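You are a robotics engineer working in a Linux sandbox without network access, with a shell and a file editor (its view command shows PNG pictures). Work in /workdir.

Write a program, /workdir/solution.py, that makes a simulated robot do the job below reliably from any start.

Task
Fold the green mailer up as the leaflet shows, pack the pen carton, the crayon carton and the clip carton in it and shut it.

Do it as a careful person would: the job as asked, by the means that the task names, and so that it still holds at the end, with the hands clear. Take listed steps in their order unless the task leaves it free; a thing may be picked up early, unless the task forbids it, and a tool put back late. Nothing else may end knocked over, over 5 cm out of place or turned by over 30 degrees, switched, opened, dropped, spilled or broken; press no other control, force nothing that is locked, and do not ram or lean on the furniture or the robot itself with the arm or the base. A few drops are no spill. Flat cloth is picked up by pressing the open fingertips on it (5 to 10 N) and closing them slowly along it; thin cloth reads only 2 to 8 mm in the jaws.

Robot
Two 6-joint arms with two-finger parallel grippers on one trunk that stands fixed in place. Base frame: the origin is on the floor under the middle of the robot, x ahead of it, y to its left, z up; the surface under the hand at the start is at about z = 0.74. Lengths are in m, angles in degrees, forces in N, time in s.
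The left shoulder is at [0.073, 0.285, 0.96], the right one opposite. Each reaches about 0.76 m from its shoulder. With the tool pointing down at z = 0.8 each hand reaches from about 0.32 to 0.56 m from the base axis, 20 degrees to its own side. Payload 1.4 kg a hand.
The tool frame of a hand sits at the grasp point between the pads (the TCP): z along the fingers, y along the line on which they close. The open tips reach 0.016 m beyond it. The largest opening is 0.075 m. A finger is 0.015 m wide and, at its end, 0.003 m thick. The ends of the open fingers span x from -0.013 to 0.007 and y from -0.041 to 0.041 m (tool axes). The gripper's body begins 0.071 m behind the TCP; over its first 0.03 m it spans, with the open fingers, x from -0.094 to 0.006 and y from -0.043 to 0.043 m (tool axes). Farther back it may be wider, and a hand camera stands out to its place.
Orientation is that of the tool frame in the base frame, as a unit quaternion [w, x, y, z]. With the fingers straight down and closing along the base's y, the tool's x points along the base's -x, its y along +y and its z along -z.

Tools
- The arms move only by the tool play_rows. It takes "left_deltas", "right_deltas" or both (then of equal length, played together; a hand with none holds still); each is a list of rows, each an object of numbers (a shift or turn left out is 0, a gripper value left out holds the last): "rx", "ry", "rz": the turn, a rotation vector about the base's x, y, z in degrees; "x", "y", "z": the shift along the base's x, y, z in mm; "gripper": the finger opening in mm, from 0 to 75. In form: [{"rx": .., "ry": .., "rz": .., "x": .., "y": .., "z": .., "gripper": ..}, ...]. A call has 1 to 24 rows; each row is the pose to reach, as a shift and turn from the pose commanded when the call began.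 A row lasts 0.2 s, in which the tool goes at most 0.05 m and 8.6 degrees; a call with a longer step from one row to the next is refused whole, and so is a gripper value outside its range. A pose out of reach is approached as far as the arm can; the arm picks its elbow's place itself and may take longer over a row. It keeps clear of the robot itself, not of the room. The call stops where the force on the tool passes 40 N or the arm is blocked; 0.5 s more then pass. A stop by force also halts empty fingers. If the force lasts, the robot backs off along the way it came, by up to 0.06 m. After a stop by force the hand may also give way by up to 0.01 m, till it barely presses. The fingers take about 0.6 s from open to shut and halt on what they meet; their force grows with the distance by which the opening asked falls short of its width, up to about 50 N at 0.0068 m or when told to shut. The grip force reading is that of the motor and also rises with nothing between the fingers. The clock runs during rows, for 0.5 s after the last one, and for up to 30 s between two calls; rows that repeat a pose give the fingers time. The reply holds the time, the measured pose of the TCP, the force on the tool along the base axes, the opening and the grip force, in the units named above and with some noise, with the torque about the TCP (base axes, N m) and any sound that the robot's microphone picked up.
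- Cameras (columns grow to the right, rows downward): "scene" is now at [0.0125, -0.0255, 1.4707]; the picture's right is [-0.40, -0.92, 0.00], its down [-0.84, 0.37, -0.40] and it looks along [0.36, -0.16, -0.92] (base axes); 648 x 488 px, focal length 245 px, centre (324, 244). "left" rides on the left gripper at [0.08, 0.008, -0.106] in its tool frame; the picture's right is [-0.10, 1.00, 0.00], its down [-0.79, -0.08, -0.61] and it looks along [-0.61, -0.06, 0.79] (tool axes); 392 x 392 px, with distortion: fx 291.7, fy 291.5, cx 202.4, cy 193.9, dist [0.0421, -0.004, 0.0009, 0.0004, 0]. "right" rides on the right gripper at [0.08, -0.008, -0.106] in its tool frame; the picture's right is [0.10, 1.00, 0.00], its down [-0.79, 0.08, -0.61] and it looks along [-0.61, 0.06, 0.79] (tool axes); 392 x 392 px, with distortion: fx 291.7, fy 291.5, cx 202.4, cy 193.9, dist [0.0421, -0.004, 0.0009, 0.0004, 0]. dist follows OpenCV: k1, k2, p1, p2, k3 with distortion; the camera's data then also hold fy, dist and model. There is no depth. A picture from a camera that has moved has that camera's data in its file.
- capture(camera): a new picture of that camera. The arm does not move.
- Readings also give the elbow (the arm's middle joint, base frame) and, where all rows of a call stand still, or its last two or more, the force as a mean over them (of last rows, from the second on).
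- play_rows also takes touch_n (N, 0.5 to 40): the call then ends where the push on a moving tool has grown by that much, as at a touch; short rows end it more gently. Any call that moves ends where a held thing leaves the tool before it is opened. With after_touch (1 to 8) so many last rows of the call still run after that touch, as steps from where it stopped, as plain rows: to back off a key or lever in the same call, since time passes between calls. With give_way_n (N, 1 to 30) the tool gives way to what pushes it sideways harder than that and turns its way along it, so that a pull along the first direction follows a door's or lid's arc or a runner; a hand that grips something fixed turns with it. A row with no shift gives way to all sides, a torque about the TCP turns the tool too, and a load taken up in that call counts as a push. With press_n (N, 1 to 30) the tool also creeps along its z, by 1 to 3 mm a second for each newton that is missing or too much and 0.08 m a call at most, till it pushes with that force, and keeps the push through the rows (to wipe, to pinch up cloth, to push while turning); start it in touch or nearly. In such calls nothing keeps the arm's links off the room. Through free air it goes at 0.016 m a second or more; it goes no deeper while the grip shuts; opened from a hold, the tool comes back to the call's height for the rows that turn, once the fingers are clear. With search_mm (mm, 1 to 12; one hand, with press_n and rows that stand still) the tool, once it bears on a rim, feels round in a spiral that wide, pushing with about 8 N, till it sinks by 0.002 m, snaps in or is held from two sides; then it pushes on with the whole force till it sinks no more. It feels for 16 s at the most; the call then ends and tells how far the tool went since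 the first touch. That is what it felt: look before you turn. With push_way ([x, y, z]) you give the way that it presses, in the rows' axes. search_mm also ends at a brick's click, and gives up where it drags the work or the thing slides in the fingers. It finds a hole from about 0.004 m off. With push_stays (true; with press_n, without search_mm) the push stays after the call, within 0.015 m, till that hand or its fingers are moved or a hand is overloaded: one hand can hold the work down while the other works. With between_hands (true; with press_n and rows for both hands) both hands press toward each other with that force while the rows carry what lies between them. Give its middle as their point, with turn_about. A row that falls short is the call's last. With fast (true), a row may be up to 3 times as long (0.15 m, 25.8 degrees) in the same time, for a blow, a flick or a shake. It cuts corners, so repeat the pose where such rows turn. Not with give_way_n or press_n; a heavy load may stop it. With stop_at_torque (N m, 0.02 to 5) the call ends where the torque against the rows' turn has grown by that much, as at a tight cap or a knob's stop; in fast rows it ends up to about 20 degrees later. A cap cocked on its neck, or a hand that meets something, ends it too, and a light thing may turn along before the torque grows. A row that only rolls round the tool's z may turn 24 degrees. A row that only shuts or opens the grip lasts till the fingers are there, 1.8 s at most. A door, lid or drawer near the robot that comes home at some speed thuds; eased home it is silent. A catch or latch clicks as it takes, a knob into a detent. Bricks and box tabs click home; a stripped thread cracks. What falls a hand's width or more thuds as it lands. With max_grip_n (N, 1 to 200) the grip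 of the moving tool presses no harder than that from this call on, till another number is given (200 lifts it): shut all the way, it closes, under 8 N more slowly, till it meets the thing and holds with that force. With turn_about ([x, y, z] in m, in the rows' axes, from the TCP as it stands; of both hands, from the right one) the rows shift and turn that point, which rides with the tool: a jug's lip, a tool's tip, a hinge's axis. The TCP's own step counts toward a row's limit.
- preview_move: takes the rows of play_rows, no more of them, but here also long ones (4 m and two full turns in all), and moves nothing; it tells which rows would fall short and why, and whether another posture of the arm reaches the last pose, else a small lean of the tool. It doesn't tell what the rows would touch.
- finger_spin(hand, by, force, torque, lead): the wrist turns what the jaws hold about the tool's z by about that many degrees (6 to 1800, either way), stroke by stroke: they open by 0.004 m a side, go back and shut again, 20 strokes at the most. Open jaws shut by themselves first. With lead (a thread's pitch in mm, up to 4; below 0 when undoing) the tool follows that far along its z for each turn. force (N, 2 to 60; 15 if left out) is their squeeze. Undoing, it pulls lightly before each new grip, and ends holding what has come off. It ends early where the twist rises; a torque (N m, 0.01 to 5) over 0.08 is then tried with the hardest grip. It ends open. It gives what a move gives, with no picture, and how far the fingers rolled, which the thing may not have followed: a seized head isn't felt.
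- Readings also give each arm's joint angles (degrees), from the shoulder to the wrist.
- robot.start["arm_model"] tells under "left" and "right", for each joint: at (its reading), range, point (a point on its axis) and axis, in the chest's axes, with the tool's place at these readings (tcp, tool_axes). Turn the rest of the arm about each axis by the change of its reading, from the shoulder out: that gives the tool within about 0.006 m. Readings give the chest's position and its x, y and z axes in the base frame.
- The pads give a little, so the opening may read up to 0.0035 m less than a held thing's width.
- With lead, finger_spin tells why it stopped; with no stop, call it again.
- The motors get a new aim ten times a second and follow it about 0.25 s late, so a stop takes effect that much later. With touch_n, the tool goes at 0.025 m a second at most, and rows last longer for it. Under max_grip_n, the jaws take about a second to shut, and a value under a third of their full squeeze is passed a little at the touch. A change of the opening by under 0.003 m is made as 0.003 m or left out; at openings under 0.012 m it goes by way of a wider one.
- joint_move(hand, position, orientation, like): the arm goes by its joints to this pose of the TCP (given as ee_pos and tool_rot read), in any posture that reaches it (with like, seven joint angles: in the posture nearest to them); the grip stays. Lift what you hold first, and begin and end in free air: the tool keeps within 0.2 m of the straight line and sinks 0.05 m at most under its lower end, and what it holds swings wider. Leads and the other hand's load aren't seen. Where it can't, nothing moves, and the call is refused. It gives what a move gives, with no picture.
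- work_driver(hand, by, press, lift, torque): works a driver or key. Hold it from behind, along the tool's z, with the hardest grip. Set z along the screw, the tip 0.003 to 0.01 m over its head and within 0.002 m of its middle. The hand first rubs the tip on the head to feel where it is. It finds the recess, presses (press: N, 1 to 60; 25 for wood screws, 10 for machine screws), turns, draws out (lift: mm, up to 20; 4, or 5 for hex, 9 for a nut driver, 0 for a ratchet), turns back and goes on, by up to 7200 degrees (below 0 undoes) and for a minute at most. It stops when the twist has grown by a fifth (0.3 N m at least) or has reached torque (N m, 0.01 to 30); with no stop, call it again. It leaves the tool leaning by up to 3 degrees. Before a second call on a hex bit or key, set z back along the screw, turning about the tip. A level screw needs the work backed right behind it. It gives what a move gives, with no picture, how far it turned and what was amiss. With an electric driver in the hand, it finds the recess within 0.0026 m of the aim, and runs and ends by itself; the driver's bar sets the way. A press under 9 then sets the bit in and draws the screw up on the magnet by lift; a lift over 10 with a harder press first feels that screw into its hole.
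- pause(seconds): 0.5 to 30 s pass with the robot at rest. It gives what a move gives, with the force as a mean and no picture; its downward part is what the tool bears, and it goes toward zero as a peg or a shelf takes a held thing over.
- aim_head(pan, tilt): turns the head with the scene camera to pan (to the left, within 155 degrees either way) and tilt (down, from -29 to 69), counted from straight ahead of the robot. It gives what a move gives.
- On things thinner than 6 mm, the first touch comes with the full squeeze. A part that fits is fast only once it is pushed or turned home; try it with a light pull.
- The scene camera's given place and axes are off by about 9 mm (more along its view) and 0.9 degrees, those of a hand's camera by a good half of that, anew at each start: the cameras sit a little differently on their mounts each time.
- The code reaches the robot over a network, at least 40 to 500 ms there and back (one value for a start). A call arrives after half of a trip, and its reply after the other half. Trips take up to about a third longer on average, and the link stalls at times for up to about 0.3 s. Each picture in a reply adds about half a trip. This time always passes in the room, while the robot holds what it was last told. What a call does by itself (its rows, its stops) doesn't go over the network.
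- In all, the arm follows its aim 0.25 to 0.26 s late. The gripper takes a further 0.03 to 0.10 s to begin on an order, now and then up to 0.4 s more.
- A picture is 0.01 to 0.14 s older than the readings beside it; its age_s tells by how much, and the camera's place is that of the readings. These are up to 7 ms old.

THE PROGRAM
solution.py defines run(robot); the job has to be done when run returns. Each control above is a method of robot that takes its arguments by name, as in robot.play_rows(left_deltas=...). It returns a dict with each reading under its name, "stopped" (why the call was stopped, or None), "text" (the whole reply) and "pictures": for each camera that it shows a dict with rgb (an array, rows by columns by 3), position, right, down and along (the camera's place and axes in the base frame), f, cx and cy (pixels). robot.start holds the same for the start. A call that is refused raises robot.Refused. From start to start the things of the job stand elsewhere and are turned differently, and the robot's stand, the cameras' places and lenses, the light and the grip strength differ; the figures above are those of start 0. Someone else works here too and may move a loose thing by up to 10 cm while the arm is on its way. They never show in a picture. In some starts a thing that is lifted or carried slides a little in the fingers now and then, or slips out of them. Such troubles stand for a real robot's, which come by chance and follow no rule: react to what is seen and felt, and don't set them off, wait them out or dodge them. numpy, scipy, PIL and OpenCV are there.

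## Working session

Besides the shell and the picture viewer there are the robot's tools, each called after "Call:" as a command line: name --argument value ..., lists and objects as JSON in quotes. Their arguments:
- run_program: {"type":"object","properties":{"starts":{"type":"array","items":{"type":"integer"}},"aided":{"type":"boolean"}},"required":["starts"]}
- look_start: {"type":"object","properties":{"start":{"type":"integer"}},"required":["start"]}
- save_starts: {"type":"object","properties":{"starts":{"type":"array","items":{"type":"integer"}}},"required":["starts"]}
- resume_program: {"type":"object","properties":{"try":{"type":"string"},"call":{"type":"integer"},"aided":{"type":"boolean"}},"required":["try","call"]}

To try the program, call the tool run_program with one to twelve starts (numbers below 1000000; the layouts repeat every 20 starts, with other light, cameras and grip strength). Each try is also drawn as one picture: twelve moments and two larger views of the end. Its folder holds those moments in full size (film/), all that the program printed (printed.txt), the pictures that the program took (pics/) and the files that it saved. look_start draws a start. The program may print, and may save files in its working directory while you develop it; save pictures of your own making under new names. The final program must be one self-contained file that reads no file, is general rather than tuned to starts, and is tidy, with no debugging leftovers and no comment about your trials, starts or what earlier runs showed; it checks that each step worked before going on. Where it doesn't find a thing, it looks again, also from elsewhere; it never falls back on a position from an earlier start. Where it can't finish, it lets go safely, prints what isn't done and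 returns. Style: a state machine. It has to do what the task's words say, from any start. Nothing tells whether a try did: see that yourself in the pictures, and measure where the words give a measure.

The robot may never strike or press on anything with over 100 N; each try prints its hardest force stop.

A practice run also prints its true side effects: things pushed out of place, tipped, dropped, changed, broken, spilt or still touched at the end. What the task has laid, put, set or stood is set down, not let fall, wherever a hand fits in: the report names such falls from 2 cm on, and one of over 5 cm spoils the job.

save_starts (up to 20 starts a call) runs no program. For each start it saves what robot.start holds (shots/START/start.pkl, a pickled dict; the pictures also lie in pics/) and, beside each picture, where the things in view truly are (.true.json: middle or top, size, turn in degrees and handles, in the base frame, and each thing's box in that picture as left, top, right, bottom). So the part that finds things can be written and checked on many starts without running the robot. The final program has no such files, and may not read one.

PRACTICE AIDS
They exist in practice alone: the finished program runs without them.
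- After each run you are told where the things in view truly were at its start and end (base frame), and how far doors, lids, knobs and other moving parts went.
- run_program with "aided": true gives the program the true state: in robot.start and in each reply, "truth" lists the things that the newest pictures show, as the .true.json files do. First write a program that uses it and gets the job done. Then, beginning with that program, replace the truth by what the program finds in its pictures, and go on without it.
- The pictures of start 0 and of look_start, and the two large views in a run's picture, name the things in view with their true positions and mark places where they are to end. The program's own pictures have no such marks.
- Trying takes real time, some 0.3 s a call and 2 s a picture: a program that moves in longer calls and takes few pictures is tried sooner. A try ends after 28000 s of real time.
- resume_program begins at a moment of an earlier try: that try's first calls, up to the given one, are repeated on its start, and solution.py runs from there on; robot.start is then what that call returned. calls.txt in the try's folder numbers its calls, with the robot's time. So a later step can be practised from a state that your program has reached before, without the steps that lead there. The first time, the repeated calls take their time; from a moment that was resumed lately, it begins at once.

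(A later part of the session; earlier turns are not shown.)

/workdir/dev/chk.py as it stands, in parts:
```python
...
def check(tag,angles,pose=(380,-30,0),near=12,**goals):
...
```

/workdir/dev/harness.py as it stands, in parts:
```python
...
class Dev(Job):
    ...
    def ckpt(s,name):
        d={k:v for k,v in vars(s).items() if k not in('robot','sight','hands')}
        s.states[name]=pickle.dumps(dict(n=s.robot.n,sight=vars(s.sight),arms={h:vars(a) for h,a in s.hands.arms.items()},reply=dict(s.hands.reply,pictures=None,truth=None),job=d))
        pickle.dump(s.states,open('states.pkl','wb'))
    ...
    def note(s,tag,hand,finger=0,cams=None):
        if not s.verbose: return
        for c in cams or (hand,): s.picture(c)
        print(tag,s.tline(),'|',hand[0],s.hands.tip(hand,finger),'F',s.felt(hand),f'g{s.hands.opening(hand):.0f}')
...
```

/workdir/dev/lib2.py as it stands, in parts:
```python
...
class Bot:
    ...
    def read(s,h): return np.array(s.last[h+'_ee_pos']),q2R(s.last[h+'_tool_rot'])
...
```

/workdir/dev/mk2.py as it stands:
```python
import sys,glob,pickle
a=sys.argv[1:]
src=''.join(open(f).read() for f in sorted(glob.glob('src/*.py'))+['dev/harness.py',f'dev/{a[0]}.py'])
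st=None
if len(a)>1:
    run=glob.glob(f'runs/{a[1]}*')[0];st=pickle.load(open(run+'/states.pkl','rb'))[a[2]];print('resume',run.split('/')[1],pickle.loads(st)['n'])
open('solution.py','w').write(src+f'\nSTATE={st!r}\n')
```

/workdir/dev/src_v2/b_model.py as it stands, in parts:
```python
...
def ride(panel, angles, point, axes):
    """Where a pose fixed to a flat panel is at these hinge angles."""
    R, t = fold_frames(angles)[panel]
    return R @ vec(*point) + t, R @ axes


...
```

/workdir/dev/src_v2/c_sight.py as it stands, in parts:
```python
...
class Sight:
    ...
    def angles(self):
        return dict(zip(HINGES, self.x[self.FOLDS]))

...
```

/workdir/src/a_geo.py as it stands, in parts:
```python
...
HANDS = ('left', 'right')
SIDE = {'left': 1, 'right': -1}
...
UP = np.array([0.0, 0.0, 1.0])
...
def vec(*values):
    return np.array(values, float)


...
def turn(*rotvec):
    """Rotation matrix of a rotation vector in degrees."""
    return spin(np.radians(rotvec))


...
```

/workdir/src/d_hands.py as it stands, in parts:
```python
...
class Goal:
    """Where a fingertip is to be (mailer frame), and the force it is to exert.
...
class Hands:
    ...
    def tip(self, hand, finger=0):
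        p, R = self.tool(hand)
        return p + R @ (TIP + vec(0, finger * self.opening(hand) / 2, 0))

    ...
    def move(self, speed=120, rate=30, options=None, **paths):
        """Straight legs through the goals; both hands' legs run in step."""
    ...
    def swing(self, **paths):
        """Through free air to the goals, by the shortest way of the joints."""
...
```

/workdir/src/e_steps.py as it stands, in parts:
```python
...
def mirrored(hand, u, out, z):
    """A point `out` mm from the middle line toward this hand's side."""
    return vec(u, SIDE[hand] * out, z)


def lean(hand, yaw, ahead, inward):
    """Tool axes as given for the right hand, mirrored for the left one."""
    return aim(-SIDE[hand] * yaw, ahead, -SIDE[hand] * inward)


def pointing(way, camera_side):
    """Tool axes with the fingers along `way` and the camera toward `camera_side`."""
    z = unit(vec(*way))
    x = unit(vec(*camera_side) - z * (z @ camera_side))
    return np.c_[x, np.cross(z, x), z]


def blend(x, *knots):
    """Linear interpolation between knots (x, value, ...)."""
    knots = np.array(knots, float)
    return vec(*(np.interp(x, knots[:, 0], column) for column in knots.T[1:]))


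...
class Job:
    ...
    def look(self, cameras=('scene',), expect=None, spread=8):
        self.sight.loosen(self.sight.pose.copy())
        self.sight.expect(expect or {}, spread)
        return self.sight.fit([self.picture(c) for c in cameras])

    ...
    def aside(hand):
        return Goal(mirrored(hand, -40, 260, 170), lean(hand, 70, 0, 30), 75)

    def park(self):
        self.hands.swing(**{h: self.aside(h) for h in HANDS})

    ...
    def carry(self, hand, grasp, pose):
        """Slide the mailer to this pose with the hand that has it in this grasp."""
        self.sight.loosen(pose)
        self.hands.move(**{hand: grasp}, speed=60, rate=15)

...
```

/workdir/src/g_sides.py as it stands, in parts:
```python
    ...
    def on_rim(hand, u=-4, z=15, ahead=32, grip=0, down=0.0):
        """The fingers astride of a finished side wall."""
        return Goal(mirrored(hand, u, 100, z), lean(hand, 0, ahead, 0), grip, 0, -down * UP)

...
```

View /workdir/runs/084_start8/film.png

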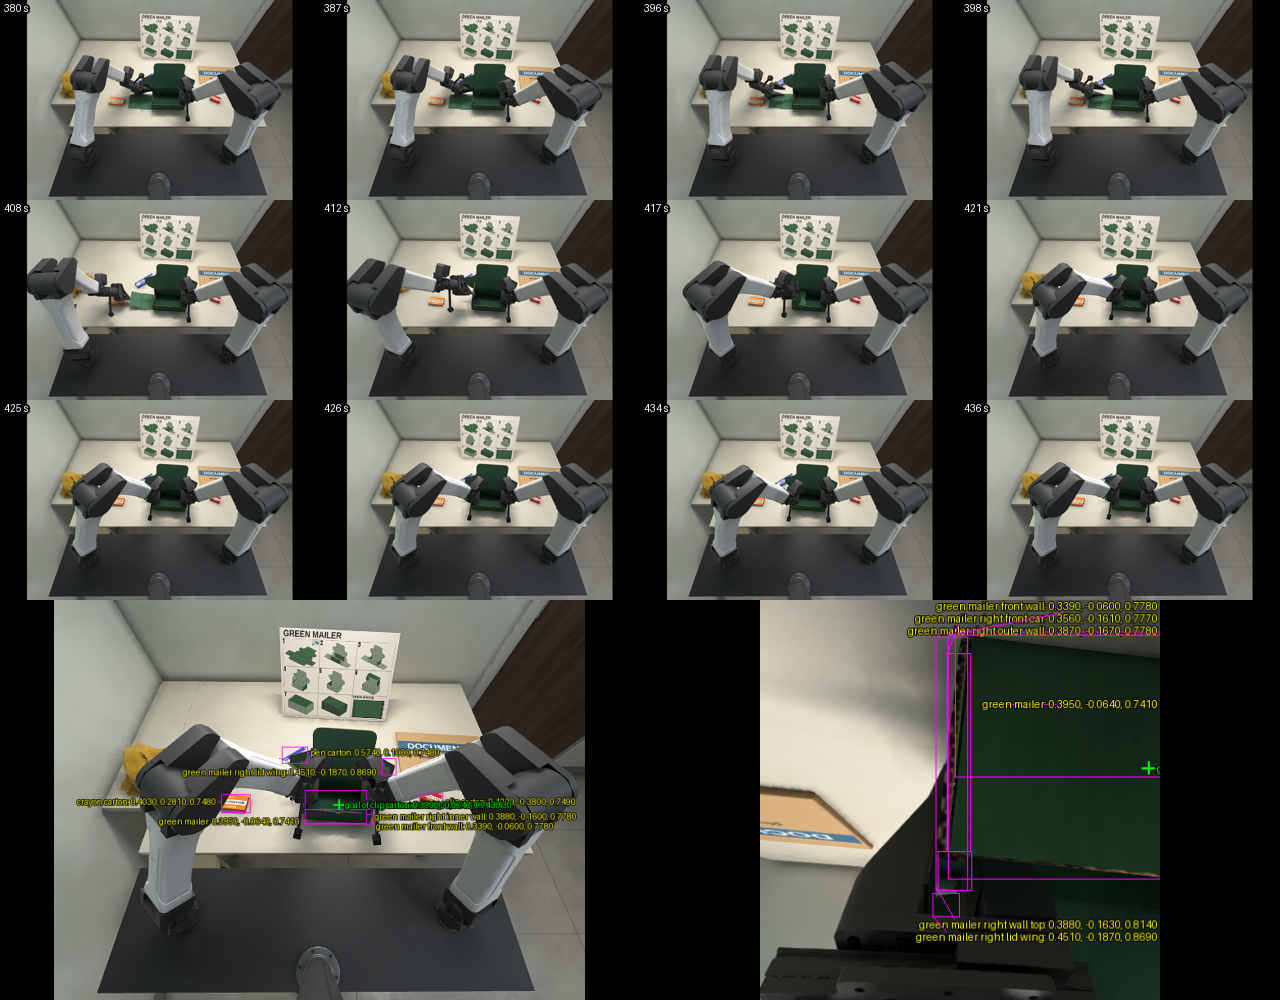

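```bash
cd /workdir && cat src/a_geo.py src/c_sight.py; cp -r src dev/src_v3
```

```text
"""Fold the green mailer, pack the three cartons in it and shut it.

Lengths are in mm and angles in degrees, except joint angles (rad). Work is
planned in the mailer's frame: u from the front wall toward the lid, v to the
left, z up from the table.
"""
import re

import cv2
import numpy as np
from scipy.ndimage import map_coordinates
from scipy.spatial.transform import Rotation

TABLE_Z = 740.0
HANDS = ('left', 'right')
SIDE = {'left': 1, 'right': -1}
OTHER = {'left': 'right', 'right': 'left'}
AHEAD = {'front': -1, 'back': 1}
UP = np.array([0.0, 0.0, 1.0])


class Trouble(Exception):
    """A step cannot go on as planned."""


class Slipped(Trouble):
    """A move ended in this row because what lay between the fingers gave way."""

    def __init__(self, row):
        super().__init__('what was held has left the fingers')
        self.row = row


# ------------------------------------------------------------------ geometry

def vec(*values):
    return np.array(values, float)


def unit(v):
    return v / (np.linalg.norm(v, axis=-1, keepdims=True) + 1e-12)


def spin(rotvec):
    """Rotation matrix of a rotation vector in rad."""
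    return cv2.Rodrigues(np.array(rotvec, float))[0]


def turn(*rotvec):
    """Rotation matrix of a rotation vector in degrees."""
    return spin(np.radians(rotvec))


def rotvec(R):
    return Rotation.from_matrix(R).as_rotvec()


def aim(yaw=0.0, ahead=0.0, left=0.0):
    """Tool axes with the fingers down, yawed, then tipped toward +u and +v."""
    return turn(left, -ahead, 0) @ turn(0, 0, yaw) @ np.diag([-1.0, 1.0, -1.0])


def twist_about(axes, points):
    """Twists (shift, turn) of unit turns about these axes through these points."""
    return np.hstack([np.cross(points, axes), axes])


def twist_along(axes):
    return np.hstack([axes, np.zeros_like(axes)])


# ------------------------------------------------------------ arm kinematics

JOINT_AT = vec([0, 0, 0], [20, 0, 0], [20, 0, 264], [-40, 0, 509], [-40, 0, 583], [-40, 0, 618.3])
TCP_AT = vec(4, 0, 749.4)
JOINT_ZERO = np.radians([0, 0, 0, 0, 90, 0])
JOINT_MIN = np.radians([-148, -88, 2, -88, 2, -118])
JOINT_MAX = np.radians([173, 118, 175, 88, 178, 118])
JOINT_STIFFNESS = vec(80, 80, 80, 10, 10, 10) * 1000        # N mm / rad
JOINT_DRAG = np.radians([0.2, 0.62, 0.4, 0.27, 0.36, 0.25])  # lag due to friction
TIP = vec(0, 0, 16)


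def forward(hand, q):
    """TCP, tool axes, and a point and the direction of each joint's axis."""
    s = -SIDE[hand]
    local = vec([0, 0, s], [0, 1, 0], [0, 1, 0], [0, 1, 0], [s, 0, 0], [0, 0, s])
    R, t = np.eye(3), vec(60, -300 * s, 960)
    points, axes = [], []
    for at, axis, angle in zip(JOINT_AT, local, q - JOINT_ZERO):
        points.append(R @ at + t)
        axes.append(R @ axis)
        R = R @ spin(axis * angle)
        t = points[-1] - R @ at
    return R @ TCP_AT + t, R, np.array(points), np.array(axes)


def inverse(hand, p, R, q):
    """Joint angles near q that bring the TCP to (p, R), and the miss in mm."""
    for _ in range(40):
        p_now, R_now, points, axes = forward(hand, q)
        miss = np.r_[p - p_now, 200 * rotvec(R @ R_now.T)]
        if np.linalg.norm(miss) < 0.02:
            break
        J = np.vstack([np.cross(axes, p_now - points).T, 200 * axes.T])
        step = np.linalg.solve(J.T @ J + 100 * np.eye(6), J.T @ miss)
        q = np.clip(q + step * min(1, 0.4 / np.abs(step).max()), JOINT_MIN, JOINT_MAX)
    return q, np.linalg.norm(miss)


def levers(hand, q, point):
    """How this point of the tool moves with each joint."""
    p, R, points, axes = forward(hand, q)
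    return np.cross(axes, p + R @ point - points)


def compliance(hand, q, point):
    """How far this point of the tool gives per newton."""
    J = levers(hand, q, point)
    return J.T @ (J / JOINT_STIFFNESS[:, None])


def read_pose(reply, hand):
    w, x, y, z = reply[hand + '_tool_rot']
    return 1000 * vec(*reply[hand + '_ee_pos']), Rotation.from_quat([x, y, z, w]).as_matrix()


def read_joints(reply, hand):
    q = np.radians(np.delete(reply[hand + '_joint angles'], 2))
    return inverse(hand, *read_pose(reply, hand), q)[0]


# -------------------------------------------------------------------- seeing

class View:
    """One picture, with the pose of its camera as last estimated."""

    def __init__(self, name, picture, joints):
        self.name, self.joints = name, joints
        self.rgb = cv2.GaussianBlur(np.asarray(picture['rgb'], np.float32), (0, 0), 0.6)
        self.focal = vec(picture['f'], picture.get('fy', picture['f']))
        self.centre = vec(picture['cx'], picture['cy'])
        self.k1, self.k2 = picture['dist'][:2] if 'dist' in picture else (0, 0)
        axes = np.c_[picture['right'], picture['down'], picture['along']]
        self.given = Rotation.from_matrix(axes).as_matrix(), 1000 * vec(*picture['position'])
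        self.R, self.eye = self.given
        self.slack = np.zeros(6)
        r, g, b = self.rgb.transpose(2, 0, 1)
        self.light = (r + g + b) / 3
        self.green = (g - (2 * r + b) / 3) / (r + g + b + 20)

    def project(self, points):
        local = (points - self.eye) @ self.R
        xy = local[..., :2] / np.maximum(local[..., 2:], 1)
        r2 = np.minimum((xy ** 2).sum(-1, keepdims=True), 3)
        return xy * (1 + self.k1 * r2 + self.k2 * r2 ** 2) * self.focal + self.centre

    def rays(self, pixels):
        bent = xy = (pixels - self.centre) / self.focal
        for _ in range(3):
            r2 = np.minimum((xy ** 2).sum(-1, keepdims=True), 3)
            xy = bent / (1 + self.k1 * r2 + self.k2 * r2 ** 2)
        return np.concatenate([xy, np.ones_like(xy[..., :1])], -1) @ self.R.T

    def inside(self, pixels, margin=0):
        size = vec(*self.light.shape[::-1])
        return ((pixels > margin) & (pixels < size - 1 - margin)).all(-1)

    @staticmethod
    def sample(image, pixels):
        return map_coordinates(image, [pixels[..., 1], pixels[..., 0]], order=1, mode='nearest')


class Sight:
    """Joint estimate of the cameras' and arms' errors and of the mailer's state.

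    The mailer's outline is matched to the pictures. That calibrates the robot
    while the blank lies flat, and afterwards tracks its pose and its creases.
    """
    SCENE, POSE, FOLDS = slice(0, 6), slice(30, 33), slice(33, 33 + len(HINGES))
    JOINTS = {'left': slice(6, 12), 'right': slice(18, 24)}
    MOUNT = {'left': slice(12, 18), 'right': slice(24, 30)}
    SLACK = np.r_[[1.5] * 3, np.radians([0.4] * 3)]
    GREEN = 0.045

    def __init__(self, start):
        arm = np.r_[np.radians([1.2, 3, 3, 3.5, 2, 2.5]), [5] * 3, np.radians([0.5] * 3)]
        spread = np.r_[[8] * 3, np.radians([0.7] * 3), arm, arm, 1, 1, 0.01, [0.05] * len(HINGES)]
        self.x, self.cov = np.zeros(len(spread)), np.diag(spread ** 2)
        self.mount = {}
        for hand in HANDS:
            R_cam, eye = View(hand, start['pictures'][hand], None).given
            p, R = read_pose(start, hand)
            self.mount[hand] = R.T @ R_cam, R.T @ (eye - p)

    @property
    def pose(self):
        return self.x[self.POSE]

    @property
    def angles(self):
        return dict(zip(HINGES, self.x[self.FOLDS]))

    def shape(self):
        return Shape(self.pose, self.angles)

    def offsets(self, hand):
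        return self.x[self.JOINTS[hand]]

    def reset(self, index, value, spread):
        self.x[index] = value
        self.cov[index, :] = self.cov[:, index] = 0
        self.cov[index, index] = spread ** 2

    def expect(self, angles, spread):
        for name, angle in angles.items():
            self.reset(self.FOLDS.start + HINGES.index(name), angle, spread)

    def loosen(self, pose):
        for i, spread in enumerate((15, 15, 0.1)):
            self.reset(self.POSE.start + i, pose[i], spread)

    def view(self, name, picture, joints):
        """A View, with the joint angles that belong to a hand camera's given pose."""
        view = View(name, picture, dict(joints))
        if name in HANDS:
            R = view.given[0] @ self.mount[name][0].T
            view.joints[name] = inverse(name, view.given[1] - R @ self.mount[name][1], R, joints[name])[0]
        self.place(view)
        return view

    def place(self, view):
        """Set the view's camera pose; return its twists by state and by slack."""
        twists = np.zeros((len(self.x), 6))
        if view.name == 'scene':
            e = self.x[self.SCENE]
            view.R, view.eye = spin(e[3:]) @ view.given[0], view.given[1] + e[:3]
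            twists[self.SCENE] = np.vstack([twist_along(np.eye(3)), twist_about(np.eye(3), view.eye)])
            return twists, np.zeros((6, 6))
        hand, e = view.name, self.x[self.MOUNT[view.name]]
        p, R, points, axes = forward(hand, view.joints[hand] + self.offsets(hand))
        p, R = p + view.slack[:3], spin(view.slack[3:]) @ R
        view.R, view.eye = R @ spin(e[3:]) @ self.mount[hand][0], p + R @ (self.mount[hand][1] + e[:3])
        view.tool = p, R
        twists[self.JOINTS[hand]] = twist_about(axes, points)
        twists[self.MOUNT[hand]] = np.vstack([twist_along(R.T), twist_about(R.T, view.eye)])
        return twists, np.vstack([twist_along(np.eye(3)), twist_about(np.eye(3), p)])

    def hidden(self, view):
        """Mask of the pixels in which the arms may stand."""
        mask = np.zeros(view.light.shape, np.uint8)
        for hand in HANDS:
            if hand == view.name:
                continue
            p, R, joints, _ = forward(hand, view.joints[hand] + self.offsets(hand))
            links = [(joints[1], joints[2], 55), (joints[2], joints[3], 50), (joints[3], joints[4], 45),
                     (joints[4], p + R @ vec(-44, 0, -85), 52), (p + R @ vec(-30, 0, -60), p, 22),
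                     (p + R @ vec(0, 0, -100), p + R @ vec(80, 0, -106), 18)]
            for a, b, radius in links:
                for point in np.linspace(a, b, 14):
                    depth = (point - view.eye) @ view.R[:, 2]
                    if depth > 60:
                        at = np.clip(view.project(point), -2000, 2000).astype(int)
                        cv2.circle(mask, tuple(at.tolist()), int(view.focal[0] * radius / depth), 1, -1)
        return mask

    # -- matching the outline

    def match(self, view, shape, reach):
        """Look for the outline within `reach` mm of where the shape puts it.

        Gives, per edge point found: its panel, the miss in px, and the miss's
        gradient by a twist of that point.
        """
        points, out, normal = shape.edges()
        pixels = view.project(points)
        depth = (points - view.eye) @ view.R[:, 2]
        tangent = unit(view.project(points + np.cross(normal, out)) - pixels)
        across = tangent @ vec([0, 1], [-1, 0])
        slope = np.stack([((view.project(points + e) - pixels) * across).sum(1) for e in np.eye(3)], 1)
        sign = np.sign((slope * out).sum(1))[:, None]
        across, slope = across * sign, slope * sign
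        lean = (slope * normal).sum(1)
        points = points + normal * np.sign(lean)[:, None] * BOARD / 2
        pixels, rim = view.project(points), np.abs(lean) * BOARD
        keep = np.flatnonzero(view.inside(pixels, 4) & (depth > 60))
        keep = keep[view.mask[pixels[keep, 1].astype(int), pixels[keep, 0].astype(int)] == 0]
        for px in (1.5, 4):
            keep = keep[shape.hit(view.eye, view.rays(pixels[keep] + px * across[keep]))[0] < 0]
        keep = keep[shape.hit(view.eye, view.rays(pixels[keep] - (rim[keep, None] + 2) * across[keep]))[0] >= 0]
        if not len(keep):
            return np.zeros(0, int), np.zeros(0), np.zeros((0, 6)), 0
        limit = np.clip(reach * view.focal[0] / depth[keep], 2, 40)
        steps = np.arange(-np.ceil(limit.max()) - 1, limit.max() + 1.5, 0.5)
        line = pixels[keep, None] + steps[None, :, None] * across[keep, None]

        def along(image, shift):
            return view.sample(image, line + np.reshape(shift, (-1, 1, 1)) * across[keep, None])
        rise = along(view.light, 0.6) - along(view.light, -0.6)
        plausible = ((along(view.green, -2 - rim[keep]) > self.GREEN) & (along(view.green, 2) < self.GREEN)
                     & (np.abs(steps) <= limit[:, None]) & view.inside(line, 3))
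        best = np.clip(np.argmax(rise * plausible, 1), 1, len(steps) - 2)
        rows = np.arange(len(keep))
        a, b, c = (rise[rows, best + k] for k in (-1, 0, 1))
        found = plausible[rows, best] & (b > 5) & (b >= a) & (b >= c)
        miss = steps[best] + 0.25 * (a - c) / np.minimum(a - 2 * b + c, -1e-6)
        wrench = np.hstack([slope, np.cross(points, slope)])[keep]
        return EDGE_PANEL[keep][found], miss[found], wrench[found], len(keep)

    def fit(self, views, reaches=(14, 10, 7, 5, 4, 3, 3)):
        """Update the estimate from these views; gives the share of outline that fits."""
        n, prior = len(self.x), self.x.copy()
        weight = np.zeros((n + 6 * len(views),) * 2)
        weight[:n, :n] = np.linalg.inv(self.cov)
        weight[n:, n:] = np.diag(np.tile(self.SLACK, len(views)) ** -2)
        for view in views:
            self.place(view)
            view.mask = self.hidden(view)
        for reach in reaches:
            shape = self.shape()
            pose_twists, fold_twists = shape.twists()
            H = weight.copy()
            g = weight @ np.r_[prior - self.x, -np.ravel([v.slack for v in views])]
            fitting = sought = 0
            for k, view in enumerate(views):
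                twists, slack_twists = self.place(view)
                panel, miss, wrench, count = self.match(view, shape, reach)
                J = np.zeros((len(miss), len(H)))
                J[:, :n] = -wrench @ twists.T
                J[:, n + 6 * k:n + 6 * k + 6] = -wrench @ slack_twists.T
                J[:, self.POSE] = wrench @ pose_twists.T
                J[:, self.FOLDS] = wrench @ fold_twists.T * CARRIERS[panel]
                scale = np.maximum(np.linalg.norm(wrench[:, :3], axis=1) * reach / 4, 0.4)
                w = 1 / (1 + (miss / scale) ** 2) / (2 * scale) ** 2
                H += J.T @ (J * w[:, None])
                g += J.T @ (w * miss)
                view.fitting = fitting_here = int((np.abs(miss) < 2 * scale).sum())
                view.sought = count
                fitting, sought = fitting + fitting_here, sought + count
            step = np.linalg.solve(H, g)
            self.x += step[:n]
            for k, view in enumerate(views):
                view.slack += step[n + 6 * k:n + 6 * k + 6]
        self.cov = np.linalg.inv(H)[:n, :n]
        for view in views:
            self.place(view)
        return fitting / max(sought, 30)

    def search(self, view, yaws, cell=4.0):
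        """Coarse pose of the mailer, by laying its outline over the table's green."""
        xs, ys = np.meshgrid(np.arange(-100, 1000, cell), np.arange(-700, 700, cell), indexing='ij')
        grid = np.stack([xs, ys, np.full_like(xs, TABLE_Z)], -1)
        pixels = view.project(grid)
        light, green = view.sample(view.light, pixels), view.sample(view.green, pixels) > self.GREEN
        seen = view.inside(pixels) & (view.sample(self.hidden(view), pixels) == 0)
        bare = ~green & (light > 0.6 * np.percentile(light[seen], 85))
        evidence = np.float32(seen * (green * 1.0 - bare))
        rays, pad, best = grid.reshape(-1, 3) - view.eye, 60, (-np.inf, None)
        for yaw in yaws:
            cover = Shape((*self.pose[:2], yaw), self.angles).hit(view.eye, rays)[0] >= 0
            score = cv2.matchTemplate(np.pad(evidence, pad), np.float32(cover.reshape(xs.shape)), cv2.TM_CCORR)
            shift = (vec(*np.unravel_index(score.argmax(), score.shape)) - pad) * cell
            best = max(best, (score.max() / cover.sum(), vec(*self.pose[:2] + shift, yaw)), key=lambda b: b[0])
        return best

    def fit_fingertips(self, hand, views, opening):
        """Correct a hand camera's mount by where its own fingertips show."""
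        view = views[0]
        image = np.median([v.rgb[..., 1] for v in views], 0)
        self.place(view)
        tips = np.array([view.tool[0] + view.tool[1] @ vec(5, s * (opening / 2 + 1.5), 16) for s in (-1, 1)])
        seen = [find_fingertip(image, guess) for guess in view.project(tips)]
        if any(pixel is None for pixel in seen):
            return False
        prior, part = self.x.copy(), self.MOUNT[hand]
        for _ in range(3):
            twists = self.place(view)[0][part]
            J = np.zeros((4, len(self.x)))
            for i, tw in enumerate(twists):
                moved = tips - 1e-3 * (tw[:3] + np.cross(tw[3:], tips))
                J[:, part.start + i] = (view.project(moved) - view.project(tips)).ravel() / 1e-3
            miss = (seen - view.project(tips)).ravel() + J @ (self.x - prior)
            gain = self.cov @ J.T @ np.linalg.inv(J @ self.cov @ J.T + 0.6 ** 2 * np.eye(4))
            self.x = prior + gain @ miss
        self.cov -= gain @ J @ self.cov
        return True


def find_fingertip(image, guess, half=34):
    """The upper end of the dark finger near a guessed pixel, or None."""
    x0, y0 = np.round(guess).astype(int) - half
    window = cv2.resize(np.float32(image[y0:y0 + 2 * half + 12, x0:x0 + 2 * half]), None, fx=4, fy=4)
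    ground, finger = np.median(window[:half * 2]), np.percentile(window, 4)
    _, labels, stats, _ = cv2.connectedComponentsWithStats(np.uint8(window < (ground + finger) / 2))
    rooted = [i for i in np.unique(labels[-1]) if i and stats[i, cv2.CC_STAT_TOP] > 0]
    if not rooted or ground - finger < 15:
        return None
    rows, cols = np.nonzero(labels == max(rooted, key=lambda i: stats[i, cv2.CC_STAT_AREA]))
    top = rows < rows.min() + 8
    return vec(x0, y0) + (vec(cols[top].mean(), rows.min()) + 0.5) / 4 - 0.5
```

```bash
cd /workdir && cat dev/base.py; cat > src/i_lid.py <<'E'

    # -- the lid

    @staticmethod
    def on_lid(hand, lid, grip, force=(0, 0, 0), out=74, off=0.0):
        """The fingers, from the side, astride of the lid; the rear pad is `off` mm behind it."""
        p, _ = ride('lid', {'back wall': 90, 'lid': lid}, mirrored(hand, 190, out, -off), np.eye(3))
        return Goal(p, turn(0, -lid, 0) @ lean(hand, -84, 0, 58), grip, -SIDE[hand], force)

    def grip_lid(self, hand):
        stand = self.sight.angles['lid']
        self.hands.swing(**{hand: self.on_lid(hand, stand, 60, out=190, off=24)})
        self.hands.move(**{hand: self.on_lid(hand, stand, 60, out=80, off=24)}, speed=80)
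        self.hands.move(**{hand: [self.on_lid(hand, stand, 16, out=80, off=5), self.on_lid(hand, stand, 0, out=80)]}, speed=30)
        self.hands.move(**{hand: self.on_lid(hand, -4, 0, -6 * UP, 80)}, speed=40)
        self.note('gripped', hand, 0, ('scene',))

    @staticmethod
    def on_tuck(lid, tuck, force=0.0, radius=45, v=-45, off=3.0, drag=0.0):
        """The right hand's shut fingers on the tuck flap's outer face."""
        p, R = ride('tuck flap', {'back wall': 90, 'lid': lid, 'tuck flap': tuck}, (239.3 + radius, v, -off), np.eye(3))
        way = blend(lid + tuck, (0, -0.25, 0.85, -0.4), (60, -0.1, 0.75, -0.65), (100, 0.15, 0.7, -0.7), (160, 0.4, 0.7, -0.6))
        return Goal(p, pointing(way, np.cross(UP, way)), 0, 0, force * R[:, 2] + drag * R[:, 0])

    def bend_tuck(self, lid=-4):
        self.hands.swing(right=self.on_tuck(lid, -25, v=-160, off=12))
        self.hands.move(right=self.on_tuck(lid, -25, off=12), speed=80)
        for tuck, force in ((0, 0), (20, 3), (45, 4), (70, 4), (90, 4), (108, 4)):
            self.hands.move(right=self.on_tuck(lid, tuck, force), speed=80)
            self.note(f'tuck {tuck}', 'right', 0, ('scene',))
        self.hands.move(right=[self.on_tuck(lid, 80), self.on_tuck(lid, 50, off=10), self.on_tuck(lid, 50, v=-160, off=10)], speed=80)

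    def fold_wing(self, hand, lid=-4, grip=0):
        wing = f'{hand} lid wing'
        start, axes = self.sight.angles[wing], self.on_lid(hand, lid, 0).axes

        def push(angle, force=0.0, radius=36):
            p, R = ride(wing, {'back wall': 90, 'lid': lid, wing: angle}, mirrored(hand, 190, 92 + radius, -3), np.eye(3))
            return Goal(p, axes, blend(angle, (20, 0), (75, 60))[0], SIDE[hand], force * R[:, 2])
        behind = push(start)
        behind.tip[0] = push(0).tip[0] + 27
        self.hands.swing(**{hand: Goal(behind.tip + mirrored(hand, 0, 60, 30), axes, 0)})
        self.hands.move(**{hand: behind}, speed=80)
        self.hands.move(**{hand: [push(a, 1.5 + max(a, 0) / 90) for a in np.linspace(start, 90, 7)[1:]]}, speed=80)
        self.note('in', hand, SIDE[hand], ('scene',))
        self.hands.move(**{hand: [push(a, 3) for a in (110, 130, 145)]}, speed=60)
        self.note('round', hand, SIDE[hand], ('scene',))
        self.hands.move(**{hand: [self.on_lid(hand, lid, max(grip, 26), mirrored(hand, 0, -2, 0), 64),
                                  self.on_lid(hand, lid, max(grip, 4), out=64)]}, speed=30)
        self.hands.move(**{hand: [self.on_lid(hand, lid, grip, (0, 0, 0 if grip else -6), 64)] * 2})
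        self.note('pinched', hand, 0, ('scene',))

    def leave_lid(self, hand, lid=-4):
        self.hands.move(**{hand: [self.on_lid(hand, lid, 20, out=66), self.on_lid(hand, lid, 44, out=76, off=3)]}, speed=25)
        self.hands.move(**{hand: self.on_lid(hand, lid, 50, out=105, off=8)}, speed=25)
        self.hands.move(**{hand: self.on_lid(hand, lid, 50, out=170, off=8)})

    @staticmethod
    def behind_lid(lid, force=0.0, radius=48, v=35, off=4.0):
        """The left hand's shut fingers on the lid's outer face."""
        p, R = ride('lid', {'back wall': 90, 'lid': lid}, (129.5 + radius, v, -off), np.eye(3))
        way = blend(lid, (0, -0.25, -0.8, -0.52), (45, -0.05, -0.72, -0.7), (90, 0, -0.6, -0.8))
        return Goal(p, pointing(way, np.cross(way, UP)), 0, 0, force * R[:, 2])
E
cat > dev/k14.py <<'E'
exec(open('dev/chk.py').read())
J=Job;B={'front wall':90,'back wall':90}
for s in HANDS:
    for n in('front ear','back ear','outer wall','wall top','inner wall'): B[f'{s} {n}']=90
def A(lid,tuck=0,l=0,r=0): return {**B,'lid':lid,'tuck flap':tuck,'left lid wing':l,'right lid wing':r}
for pose in((385,-35,0),(385,20,0),(350,0,0)):
  print(pose)
  check('grip',A(-14),pose,3,left=J.on_lid('left',-14,60,out=80,off=24))
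  for t in(-25,0,45,90,110): check(f'tuck{t}',A(-4,max(t,0)),pose,5,left=J.on_lid('left',-4,0,out=80),right=J.on_tuck(-4,t,4))
  check('pinch',A(-4,60,0,172),pose,0,left=J.on_lid('left',-4,0,out=80),right=J.on_lid('right',-4,0,out=64))
  check('pinch2',A(-4,60,172,172),pose,0,left=J.on_lid('left',-4,0,out=64),right=J.on_lid('right',-4,0,out=64))
  for l,t in((0,85),(25,88),(45,90),(45,112),(62,105)): check(f'close{l},{t}',A(l,t,93,93),pose,5,left=J.behind_lid(l,4),right=J.on_tuck(l,t,4,v=-35))
E
python3 dev/k14.py
```

```text
import glob,pickle
exec(''.join(open(f).read() for f in sorted(glob.glob('/workdir/src/*.py'))))
np.set_printoptions(precision=1,suppress=True,linewidth=170)
def ik(hand,tip,R,pose=(350,-30),q=None):
    q,m=inverse(hand,vec(*pose,740)+tip-R@TIP,R,np.radians([20,35,85,60,90,0]) if q is None else q)
    P=forward(hand,q)[2]
    return q,f'q={np.degrees(q).round()} miss={m:.0f} J4at={P[3].round()} J5at={P[4].round()}'
def frame(z,x):
    z=unit(vec(*z));x=vec(*x);x=unit(x-z*(x@z));return np.c_[x,np.cross(z,x),z]
(385, -35, 0)
grip: [l]
tuck-25: [l f+1>lid:0 f+1>llw:0 f-1>lid:0 f-1>llw:0 tip+1>lid:0 tip+1>llw:0 tip-1>lid:0 tip-1>llw:1] [r IK 1.]: [  8.  77.   6.  88.  25. -17.]]
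tuck0: [l f+1>lid:0 f+1>llw:0 f-1>lid:0 f-1>llw:0 tip+1>lid:0 tip+1>llw:0 tip-1>lid:0 tip-1>llw:1] [r IK 9.]: [  9.  69.  18.  88.  25. -17.]]
tuck45: [l f+1>lid:0 f+1>llw:0 f-1>lid:0 f-1>llw:0 tip+1>lid:0 tip+1>llw:0 tip-1>lid:0 tip-1>llw:1] [r f-1>tf:2 tip+1>tf:0 tip-1>tf:0] gap 129/122 (tip-tip)
tuck90: [l f+1>lid:0 f+1>llw:0 f-1>lid:0 f-1>llw:0 tip+1>lid:0 tip+1>llw:0 tip-1>lid:0 tip-1>llw:1] [r tip+1>tf:3 tip-1>tf:0] gap 108/103 (tip-tip)
tuck110: [l f+1>lid:0 f+1>llw:0 f-1>lid:0 f-1>llw:0 tip+1>lid:0 tip+1>llw:0 tip-1>lid:0 tip-1>llw:1] [r tip+1>tf:1 tip-1>tf:0] gap 100/100 (tip-tip)
pinch: [l] [r] gap 120/120 (tip-tip)
pinch2: [l J6lim10] [r] gap 105/105 (tip-tip)
close0,85: [l f+1>lid:1 f-1>lid:0 tip+1>lid:0 tip-1>lid:0] [r tip+1>tf:2 tip-1>tf:0] gap 83/75 (root-tip)
close25,88: [l f+1>lid:2 f-1>lid:4 tip+1>lid:0 tip-1>lid:0] [r f-1>tf:4 tip+1>tf:0 tip-1>tf:0] gap 88/79 (f1-tip)
close45,90: [l f+1>lid:4 tip+1>lid:0 tip-1>lid:0] [r f+1>tf:1 f-1>tf:0 tip+1>tf:0 tip-1>tf:0] gap 83/77 (tip-tip)
close45,112: [l f+1>lid:4 tip+1>lid:0 tip-1>lid:0] [r f+1>lid:0 f+1>rlw:2 f+1>tf:0 f-1>rlw:1 f-1>tf:0 tip+1>tf:0 tip-1>tf:0] gap 71/66 (tip-tip)
close62,105: [l tip+1>lid:0 tip-1>lid:1] [r f+1>lid:0 f+1>rlw:0 f+1>tf:0 f-1>rlw:0 f-1>tf:0 tip+1>tf:0 tip-1>tf:0] gap 69/61 (tip-tip)
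(385, 20, 0)
grip: [l]
tuck-25: [l f+1>lid:0 f+1>llw:0 f-1>lid:0 f-1>llw:0 tip+1>lid:0 tip+1>llw:0 tip-1>lid:0 tip-1>llw:1] [r IK 45. 221.]: [14. 76.  8. 88. 24. -3.]]
tuck0: [l f+1>lid:0 f+1>llw:0 f-1>lid:0 f-1>llw:0 tip+1>lid:0 tip+1>llw:0 tip-1>lid:0 tip-1>llw:1] [r IK 45. 229.]: [15. 65. 29. 88. 24. -4.]]
tuck45: [l f+1>lid:0 f+1>llw:0 f-1>lid:0 f-1>llw:0 tip+1>lid:0 tip+1>llw:0 tip-1>lid:0 tip-1>llw:1] [r f-1>tf:2 tip+1>tf:0 tip-1>tf:0] gap 129/121 (tip-tip)
tuck90: [l f+1>lid:0 f+1>llw:0 f-1>lid:0 f-1>llw:0 tip+1>lid:0 tip+1>llw:0 tip-1>lid:0 tip-1>llw:1] [r tip+1>tf:3 tip-1>tf:0] gap 108/103 (tip-tip)
tuck110: [l f+1>lid:0 f+1>llw:0 f-1>lid:0 f-1>llw:0 tip+1>lid:0 tip+1>llw:0 tip-1>lid:0 tip-1>llw:1] [r tip+1>tf:1 tip-1>tf:0] gap 100/100 (tip-tip)
pinch: [l] [r] gap 120/120 (tip-tip)
pinch2: [l] [r] gap 105/105 (tip-tip)
close0,85: [l f+1>lid:1 f-1>lid:0 tip+1>lid:0 tip-1>lid:0] [r tip+1>tf:2 tip-1>tf:0] gap 83/76 (root-tip)
close25,88: [l f+1>lid:2 f-1>lid:4 tip+1>lid:0 tip-1>lid:0] [r f-1>tf:4 tip+1>tf:0 tip-1>tf:0] gap 88/79 (tip-tip)
close45,90: [l f+1>lid:4 tip+1>lid:0 tip-1>lid:0] [r f+1>tf:1 f-1>tf:0 tip+1>tf:0 tip-1>tf:0] gap 83/76 (tip-tip)
close45,112: [l f+1>lid:4 tip+1>lid:0 tip-1>lid:0] [r f+1>lid:0 f+1>rlw:2 f+1>tf:0 f-1>rlw:1 f-1>tf:0 tip+1>tf:0 tip-1>tf:0] gap 71/66 (tip-tip)
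close62,105: [l tip+1>lid:0 tip-1>lid:1] [r f+1>lid:0 f+1>rlw:0 f+1>tf:0 f-1>rlw:0 f-1>tf:0 tip+1>tf:0 tip-1>tf:0] gap 69/61 (tip-tip)
(350, 0, 0)
grip: [l]
tuck-25: [l f+1>lid:0 f+1>llw:0 f-1>lid:0 f-1>llw:0 tip+1>lid:0 tip+1>llw:0 tip-1>lid:0 tip-1>llw:1] [r J4lim0] gap 143/143 (tip-tip)
tuck0: [l f+1>lid:0 f+1>llw:0 f-1>lid:0 f-1>llw:0 tip+1>lid:0 tip+1>llw:0 tip-1>lid:0 tip-1>llw:1] [r J4lim5 f+1>tf:0 f-1>tf:0 tip+1>tf:0 tip-1>tf:0] gap 143/142 (tip-tip)
tuck45: [l f+1>lid:0 f+1>llw:0 f-1>lid:0 f-1>llw:0 tip+1>lid:0 tip+1>llw:0 tip-1>lid:0 tip-1>llw:1] [r f-1>tf:2 tip+1>tf:0 tip-1>tf:0] gap 129/122 (tip-tip)
tuck90: [l f+1>lid:0 f+1>llw:0 f-1>lid:0 f-1>llw:0 tip+1>lid:0 tip+1>llw:0 tip-1>lid:0 tip-1>llw:1] [r tip+1>tf:3 tip-1>tf:0] gap 108/104 (tip-tip)
tuck110: [l f+1>lid:0 f+1>llw:0 f-1>lid:0 f-1>llw:0 tip+1>lid:0 tip+1>llw:0 tip-1>lid:0 tip-1>llw:1] [r tip+1>tf:1 tip-1>tf:0] gap 100/100 (tip-tip)
pinch: [l] [r] gap 120/120 (tip-tip)
pinch2: [l] [r] gap 105/105 (tip-tip)
close0,85: [l f+1>lid:1 f-1>lid:0 tip+1>lid:0 tip-1>lid:0] [r tip+1>tf:2 tip-1>tf:0] gap 83/76 (root-tip)
close25,88: [l f+1>lid:2 f-1>lid:4 tip+1>lid:0 tip-1>lid:0] [r f-1>tf:4 tip+1>tf:0 tip-1>tf:0] gap 88/79 (tip-tip)
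close45,90: [l f+1>lid:4 tip+1>lid:0 tip-1>lid:0] [r f+1>tf:1 f-1>tf:0 tip+1>tf:0 tip-1>tf:0] gap 83/76 (tip-tip)
close45,112: [l f+1>lid:4 tip+1>lid:0 tip-1>lid:0] [r f+1>lid:0 f+1>rlw:2 f+1>tf:0 f-1>rlw:1 f-1>tf:0 tip+1>tf:0 tip-1>tf:0] gap 71/65 (tip-tip)
close62,105: [l tip+1>lid:0 tip-1>lid:1] [r f+1>lid:0 f+1>rlw:0 f+1>tf:0 f-1>rlw:0 f-1>tf:0 tip+1>tf:0 tip-1>tf:0] gap 69/60 (tip-tip)
```

```bash
cd /workdir && python3 - <<'E'
s=open('src/i_lid.py').read()
s=s.replace("""(0, -0.25, 0.85, -0.4), (60, -0.1, 0.75, -0.65), (100, 0.15, 0.7, -0.7), (160, 0.4, 0.7, -0.6))
        return Goal(p, pointing(way, np.cross(UP, way)), 0""","""(0, -0.08, 0.8, -0.6), (60, -0.03, 0.7, -0.7), (100, 0.1, 0.65, -0.75), (160, 0.38, 0.65, -0.66))
        return Goal(p, pointing(way, vec(0, -1, -1)), 0""")
open('src/i_lid.py','w').write(s)
E
sed -i 's/for pose in.*/for pose in((385,-35,0),(350,20,0)):/' dev/k14.py; python3 dev/k14.py | sed 's/\[l [^]]*llw[^]]*\]//' | cut -c1-150
cat > dev/w9.py <<'E'
def job(j):
    j.verbose=True;H=j.hands
    H.move(left=[j.on_rim('left',0,24,32,30),j.on_rim('left',-50,100,32,30)],speed=60);H.swing(left=j.aside('left'))
    j.carry('right',j.on_rim('right',0,24,32,0,3),(365,-20,0))
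    H.move(right=[j.on_rim('right',0,24,32,30),j.on_rim('right',-50,100,32,30)],speed=60);j.park();j.look(('scene','left','right'));j.ckpt('box')
    j.grip_lid('left');j.look()
    j.bend_tuck();j.look();j.ckpt('tuck')
    j.fold_wing('right');j.ckpt('rw')
    H.move(left=[j.on_lid('left',-4,0,out=80),j.on_lid('left',-4,36,out=80,off=15),j.on_lid('left',-4,36,out=185,off=15)],speed=80);j.look()
    j.fold_wing('left',grip=18);j.leave_lid('left');j.look();j.leave_lid('right');j.park();j.look(('scene','left','right'));j.ckpt('wings')
E
python3 dev/mk2.py w9 084 sides
```

```text
(385, -35, 0)
grip: [l]
tuck-25:  [r] gap 132/132 (tip-tip)
tuck0:  [r f+1>tf:0 f-1>tf:3 tip+1>tf:0 tip-1>tf:3] gap 136/136 (tip-tip)
tuck45:  [r f+1>tf:2 tip+1>tf:0 tip-1>tf:0] gap 130/130 (tip-tip)
tuck90:  [r tip+1>tf:0 tip-1>tf:0] gap 112/112 (tip-tip)
tuck110:  [r tip+1>tf:0 tip-1>tf:0] gap 103/103 (tip-tip)
pinch: [l] [r] gap 120/120 (tip-tip)
pinch2: [l J6lim10] [r] gap 105/105 (tip-tip)
close0,85: [l f+1>lid:1 f-1>lid:0 tip+1>lid:0 tip-1>lid:0] [r tip+1>tf:0 tip-1>tf:0] gap 107/95 (f1-tip)
close25,88: [l f+1>lid:2 f-1>lid:4 tip+1>lid:0 tip-1>lid:0] [r tip+1>tf:0 tip-1>tf:0] gap 105/98 (tip-tip)
close45,90: [l f+1>lid:4 tip+1>lid:0 tip-1>lid:0] [r tip+1>tf:0 tip-1>tf:0] gap 95/92 (tip-tip)
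close45,112: [l f+1>lid:4 tip+1>lid:0 tip-1>lid:0] [r tip+1>tf:1 tip-1>tf:0] gap 90/72 (tip-tip)
close62,105: [l tip+1>lid:0 tip-1>lid:1] [r f-1>tf:4 tip+1>fw:3 tip+1>tf:2 tip-1>fw:4 tip-1>tf:0] gap 87/70 (tip-tip)
(350, 20, 0)
grip: [l]
tuck-25:  [r] gap 132/132 (tip-tip)
tuck0:  [r f+1>tf:0 f-1>tf:3 tip+1>tf:0 tip-1>tf:3] gap 136/136 (tip-tip)
tuck45:  [r f+1>tf:2 tip+1>tf:0 tip-1>tf:0] gap 130/130 (tip-tip)
tuck90:  [r tip+1>tf:0 tip-1>tf:0] gap 112/112 (tip-tip)
tuck110:  [r tip+1>tf:0 tip-1>tf:0] gap 103/103 (tip-tip)
pinch: [l] [r J6lim11] gap 120/120 (tip-tip)
pinch2: [l] [r J6lim11] gap 105/105 (tip-tip)
close0,85: [l f+1>lid:1 f-1>lid:0 tip+1>lid:0 tip-1>lid:0] [r tip+1>tf:0 tip-1>tf:0] gap 107/96 (f1-tip)
close25,88: [l f+1>lid:2 f-1>lid:4 tip+1>lid:0 tip-1>lid:0] [r tip+1>tf:0 tip-1>tf:0] gap 105/98 (tip-tip)
close45,90: [l f+1>lid:4 tip+1>lid:0 tip-1>lid:0] [r tip+1>tf:0 tip-1>tf:0] gap 95/92 (tip-tip)
close45,112: [l f+1>lid:4 tip+1>lid:0 tip-1>lid:0] [r tip+1>tf:1 tip-1>tf:0] gap 90/72 (tip-tip)
close62,105: [l tip+1>lid:0 tip-1>lid:1] [r f-1>tf:4 tip+1>fw:3 tip+1>tf:2 tip-1>fw:4 tip-1>tf:0] gap 87/71 (tip-tip)
resume 084_start8 318
```

Call:
resume_program --try "084_start8" --call 318 --aided true

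```text
start 8: the program ran to its end; ended at 535 s after 64 calls; force stops 0; side effects: none; picture: runs/085_start8/film.png
truly, at the start (base frame, m): green mailer middle [0.373, -0.047, 0.741], turned -86.0 degrees; pen carton middle [0.566, 0.187, 0.748], turned -64.0 degrees; green mailer inside top [0.377, -0.047, 0.743], turned -86.0 degrees; crayon carton middle [0.404, 0.281, 0.748], turned -97.0 degrees; clip carton middle [0.422, -0.38, 0.749], turned -116.0 degrees; green mailer right front ear middle [0.291, -0.179, 0.741], turned to -0.0 degrees (shut 90.0, open 0.0); green mailer front wall middle [0.28, -0.054, 0.741], turned to 0.0 degrees (shut 90.0, open 0.0); green mailer right outer wall middle [0.383, -0.187, 0.741], turned to -0.0 degrees (shut 90.0, open 0.0); green mailer right wall top middle [0.386, -0.226, 0.741], turned to 0.0 degrees (shut 90.0, open 0.0); green mailer right inner wall middle [0.389, -0.265, 0.741], turned to 0.0 degrees (shut 90.0, open 0.0); green mailer right back ear middle [0.473, -0.165, 0.741], turned to 0.0 degrees (shut 90.0, open 0.0); green mailer back wall middle [0.466, -0.04, 0.741], turned to -0.0 degrees (shut 90.0, open 0.0); green mailer left front ear middle [0.272, 0.071, 0.741], turned to -0.0 degrees (shut 90.0, open 0.0); green mailer left outer wall middle [0.363, 0.093, 0.741], turned to -0.0 degrees (shut 90.0, open 0.0); green mailer right lid wing middle [0.565, -0.152, 0.741], turned to 0.0 degrees (shut 90.0, open 0.0); green mailer left back ear middle [0.455, 0.085, 0.741], turned to 0.0 degrees (shut 90.0, open 0.0)
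truly, at the end (base frame, m): green mailer middle [0.384, -0.031, 0.741], turned -98.0 degrees; pen carton middle [0.574, 0.1, 0.748], turned -52.0 degrees; green mailer inside top [0.388, -0.031, 0.743], turned -98.0 degrees; crayon carton middle [0.403, 0.281, 0.748], turned -96.0 degrees; clip carton middle [0.422, -0.38, 0.749], turned -116.0 degrees; green mailer left lid wing middle [0.429, 0.058, 0.871], turned to 85.3 degrees (shut 90.0, open 0.0); green mailer left wall top middle [0.397, 0.069, 0.815], turned to 86.6 degrees (shut 90.0, open 0.0); green mailer right wall top middle [0.371, -0.13, 0.815], turned to 88.3 degrees (shut 90.0, open 0.0); green mailer right lid wing middle [0.406, -0.12, 0.871], turned to 103.6 degrees (shut 90.0, open 0.0); green mailer left outer wall middle [0.398, 0.072, 0.778], turned to 89.6 degrees (shut 90.0, open 0.0); green mailer left inner wall middle [0.397, 0.065, 0.779], turned to 92.8 degrees (shut 90.0, open 0.0); green mailer right front ear middle [0.34, -0.126, 0.777], turned to 89.9 degrees (shut 90.0, open 0.0); green mailer right outer wall middle [0.37, -0.133, 0.778], turned to 89.6 degrees (shut 90.0, open 0.0); green mailer right inner wall middle [0.371, -0.126, 0.779], turned to 91.1 degrees (shut 90.0, open 0.0); green mailer tuck flap middle [0.446, -0.039, 0.957], turned to 6.8 degrees (shut 90.0, open 0.0); green mailer lid middle [0.443, -0.039, 0.869], turned to -4.7 degrees (shut 90.0, open 0.0)
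truly, parts that move: green mailer right front ear turns from 90 (shut) to 0 (open) degrees: -0 at the start, -0 to 90.6 on the way, 89.9 at the end; green mailer front wall turns from 90 (shut) to 0 (open) degrees: 0 at the start, 0 to 89.4 on the way, 89.4 at the end; green mailer right outer wall turns from 90 (shut) to 0 (open) degrees: -0 at the start, -0 to 90.3 on the way, 89.6 at the end; green mailer right wall top turns from 90 (shut) to 0 (open) degrees: 0 at the start, 0 to 90.9 on the way, 88.3 at the end; green mailer right inner wall turns from 90 (shut) to 0 (open) degrees: 0 at the start, 0 to 111 on the way, 91.1 at the end; green mailer right back ear turns from 90 (shut) to 0 (open) degrees: 0 at the start, 0 to 89.9 on the way, 89.9 at the end; green mailer back wall turns from 90 (shut) to 0 (open) degrees: -0 at the start, -0 to 91.1 on the way, 90.7 at the end; green mailer left front ear turns from 90 (shut) to 0 (open) degrees: -0 at the start, -0 to 96.7 on the way, 89.7 at the end
 -24.7  -0.7] 0.72 fw~89 bw~90
gripped bw=91 fw=89 lbe=90 lfe=90 liw=93 low=90 lwt=87 rlw=16 @375,-36,-5 | l [ 59.1  80.3 135.8] F [ 0.8 -1.3 -5.3] g2
  look bw=91 fw=89 lbe=90 lfe=90 liw=93 low=90 lwt=87 rlw=16 @375,-36,-5 | est [367.7 -24.   -3.1] 0.89 rfe~85 rbe~85 row~91 rwt~88 riw~91
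tuck 0 bw=91 lbe=90 lfe=90 liw=93 low=90 lwt=87 rlw=16 rwt=88 @375,-36,-5 | r [ 71.8 -45.4 226.8] F [ 0.   0.6 -1.1] g0
tuck 20 bw=91 lbe=90 lfe=90 liw=93 low=90 lwt=87 rlw=16 rwt=88 tf=8 @372,-34,-7 | r [ 45.8 -45.7 223.4] F [-1.5 -0.  -0.4] g0
tuck 45 bw=91 lbe=90 lfe=90 liw=93 llw=2 low=90 lwt=87 rlw=16 rwt=88 tf=12 @371,-33,-8 | r [ 37.2 -46.7 219.9] F [-2.8  1.  -3.7] g0
tuck 70 bw=91 lbe=90 lfe=90 liw=93 llw=2 low=90 lwt=87 lid=2 rlw=16 rwt=88 tf=16 @371,-33,-9 | r [ 33.9 -48.3 208.2] F [-2.4  1.7 -5.6] g0
tuck 90 bw=91 lbe=90 lfe=90 liw=93 llw=3 low=90 lwt=87 lid=3 rlw=16 rwt=88 tf=19 @371,-32,-9 | r [ 37.6 -51.3 196.2] F [-1.5  3.  -6.9] g0
tuck 108 bw=91 lbe=90 lfe=90 liw=93 llw=3 low=90 lwt=87 lid=3 rlw=16 rwt=88 tf=19 @371,-32,-10 | r [ 45.2 -53.7 185. ] F [-1.7  2.6 -5.7] g0
  look bw=91 lbe=90 lfe=90 liw=93 llw=2 low=90 lwt=87 rlw=16 rwt=88 tf=7 @373,-35,-7 | est [365.3 -22.8  -5.4] 0.92 fw~81 rfe~85 rbe~84 row~91 riw~91
in lbe=90 liw=93 llw=2 low=90 lwt=87 rbe=90 rlw=80 row=90 rwt=88 tf=7 @371,-34,-8 | r [ 27.4 -99.2 136. ] F [ 1.1  5.7 -0.9] g60
round lbe=90 liw=93 low=90 lwt=87 rbe=90 riw=91 rlw=152 rwt=88 tf=7 @376,-36,-5 | r [ 42.3 -67.1 137.8] F [ 2.6  4.2 -1.2] g60
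pinched lbe=90 liw=93 lwt=87 rbe=90 riw=91 rlw=172 row=90 rwt=88 tf=7 @375,-35,-6 | r [ 57.4 -64.7 132.7] F [ 1.9  0.9 -4.9] g6
  look bw=91 lwt=87 rbe=90 rfe=90 riw=91 rlw=172 row=90 rwt=88 tf=7 @378,-34,-7 | est [370.2 -21.6  -4.9] 0.93 fw~79 lfe~87 lbe~85 low~91 liw~93
in bw=91 lbe=90 llw=67 lwt=87 rbe=90 riw=91 rlw=172 row=90 rwt=88 tf=7 @373,-35,-5 | l [ 30.9 101.3 137.1] F [-0.9 -5.2 -0.6] g60
round bw=91 lbe=90 llw=149 lwt=87 lid=-2 rbe=90 riw=91 rlw=172 row=90 rwt=88 tf=7 @379,-36,-7 | l [ 41.3  67.4 136.7] F [ 1.8 -3.  -0.3] g60
pinched lbe=90 liw=93 llw=152 low=90 lwt=87 lid=-2 rbe=90 riw=91 rlw=172 rwt=88 tf=7 @380,-35,-8 | l [ 51.1  63.5 132.7] F [-1.3  1.   0.3] g18
  look bw=91 lbe=90 llw=86 lwt=87 lid=-2 rbe=90 riw=91 rlw=172 row=90 rwt=88 tf=7 @380,-35,-8 | est [373.1 -23.3  -6. ] 0.95 fw~78 lfe~85 low~90 liw~93 rfe~86
  look lbe=90 lfe=90 liw=93 llw=85 low=90 lwt=87 lid=-5 rfe=90 riw=91 rlw=104 row=90 rwt=88 tf=7 @384,-31,-8 | est [376.5 -18.1  -5.6] 0.76 fw~89 bw~91 rbe~89
```

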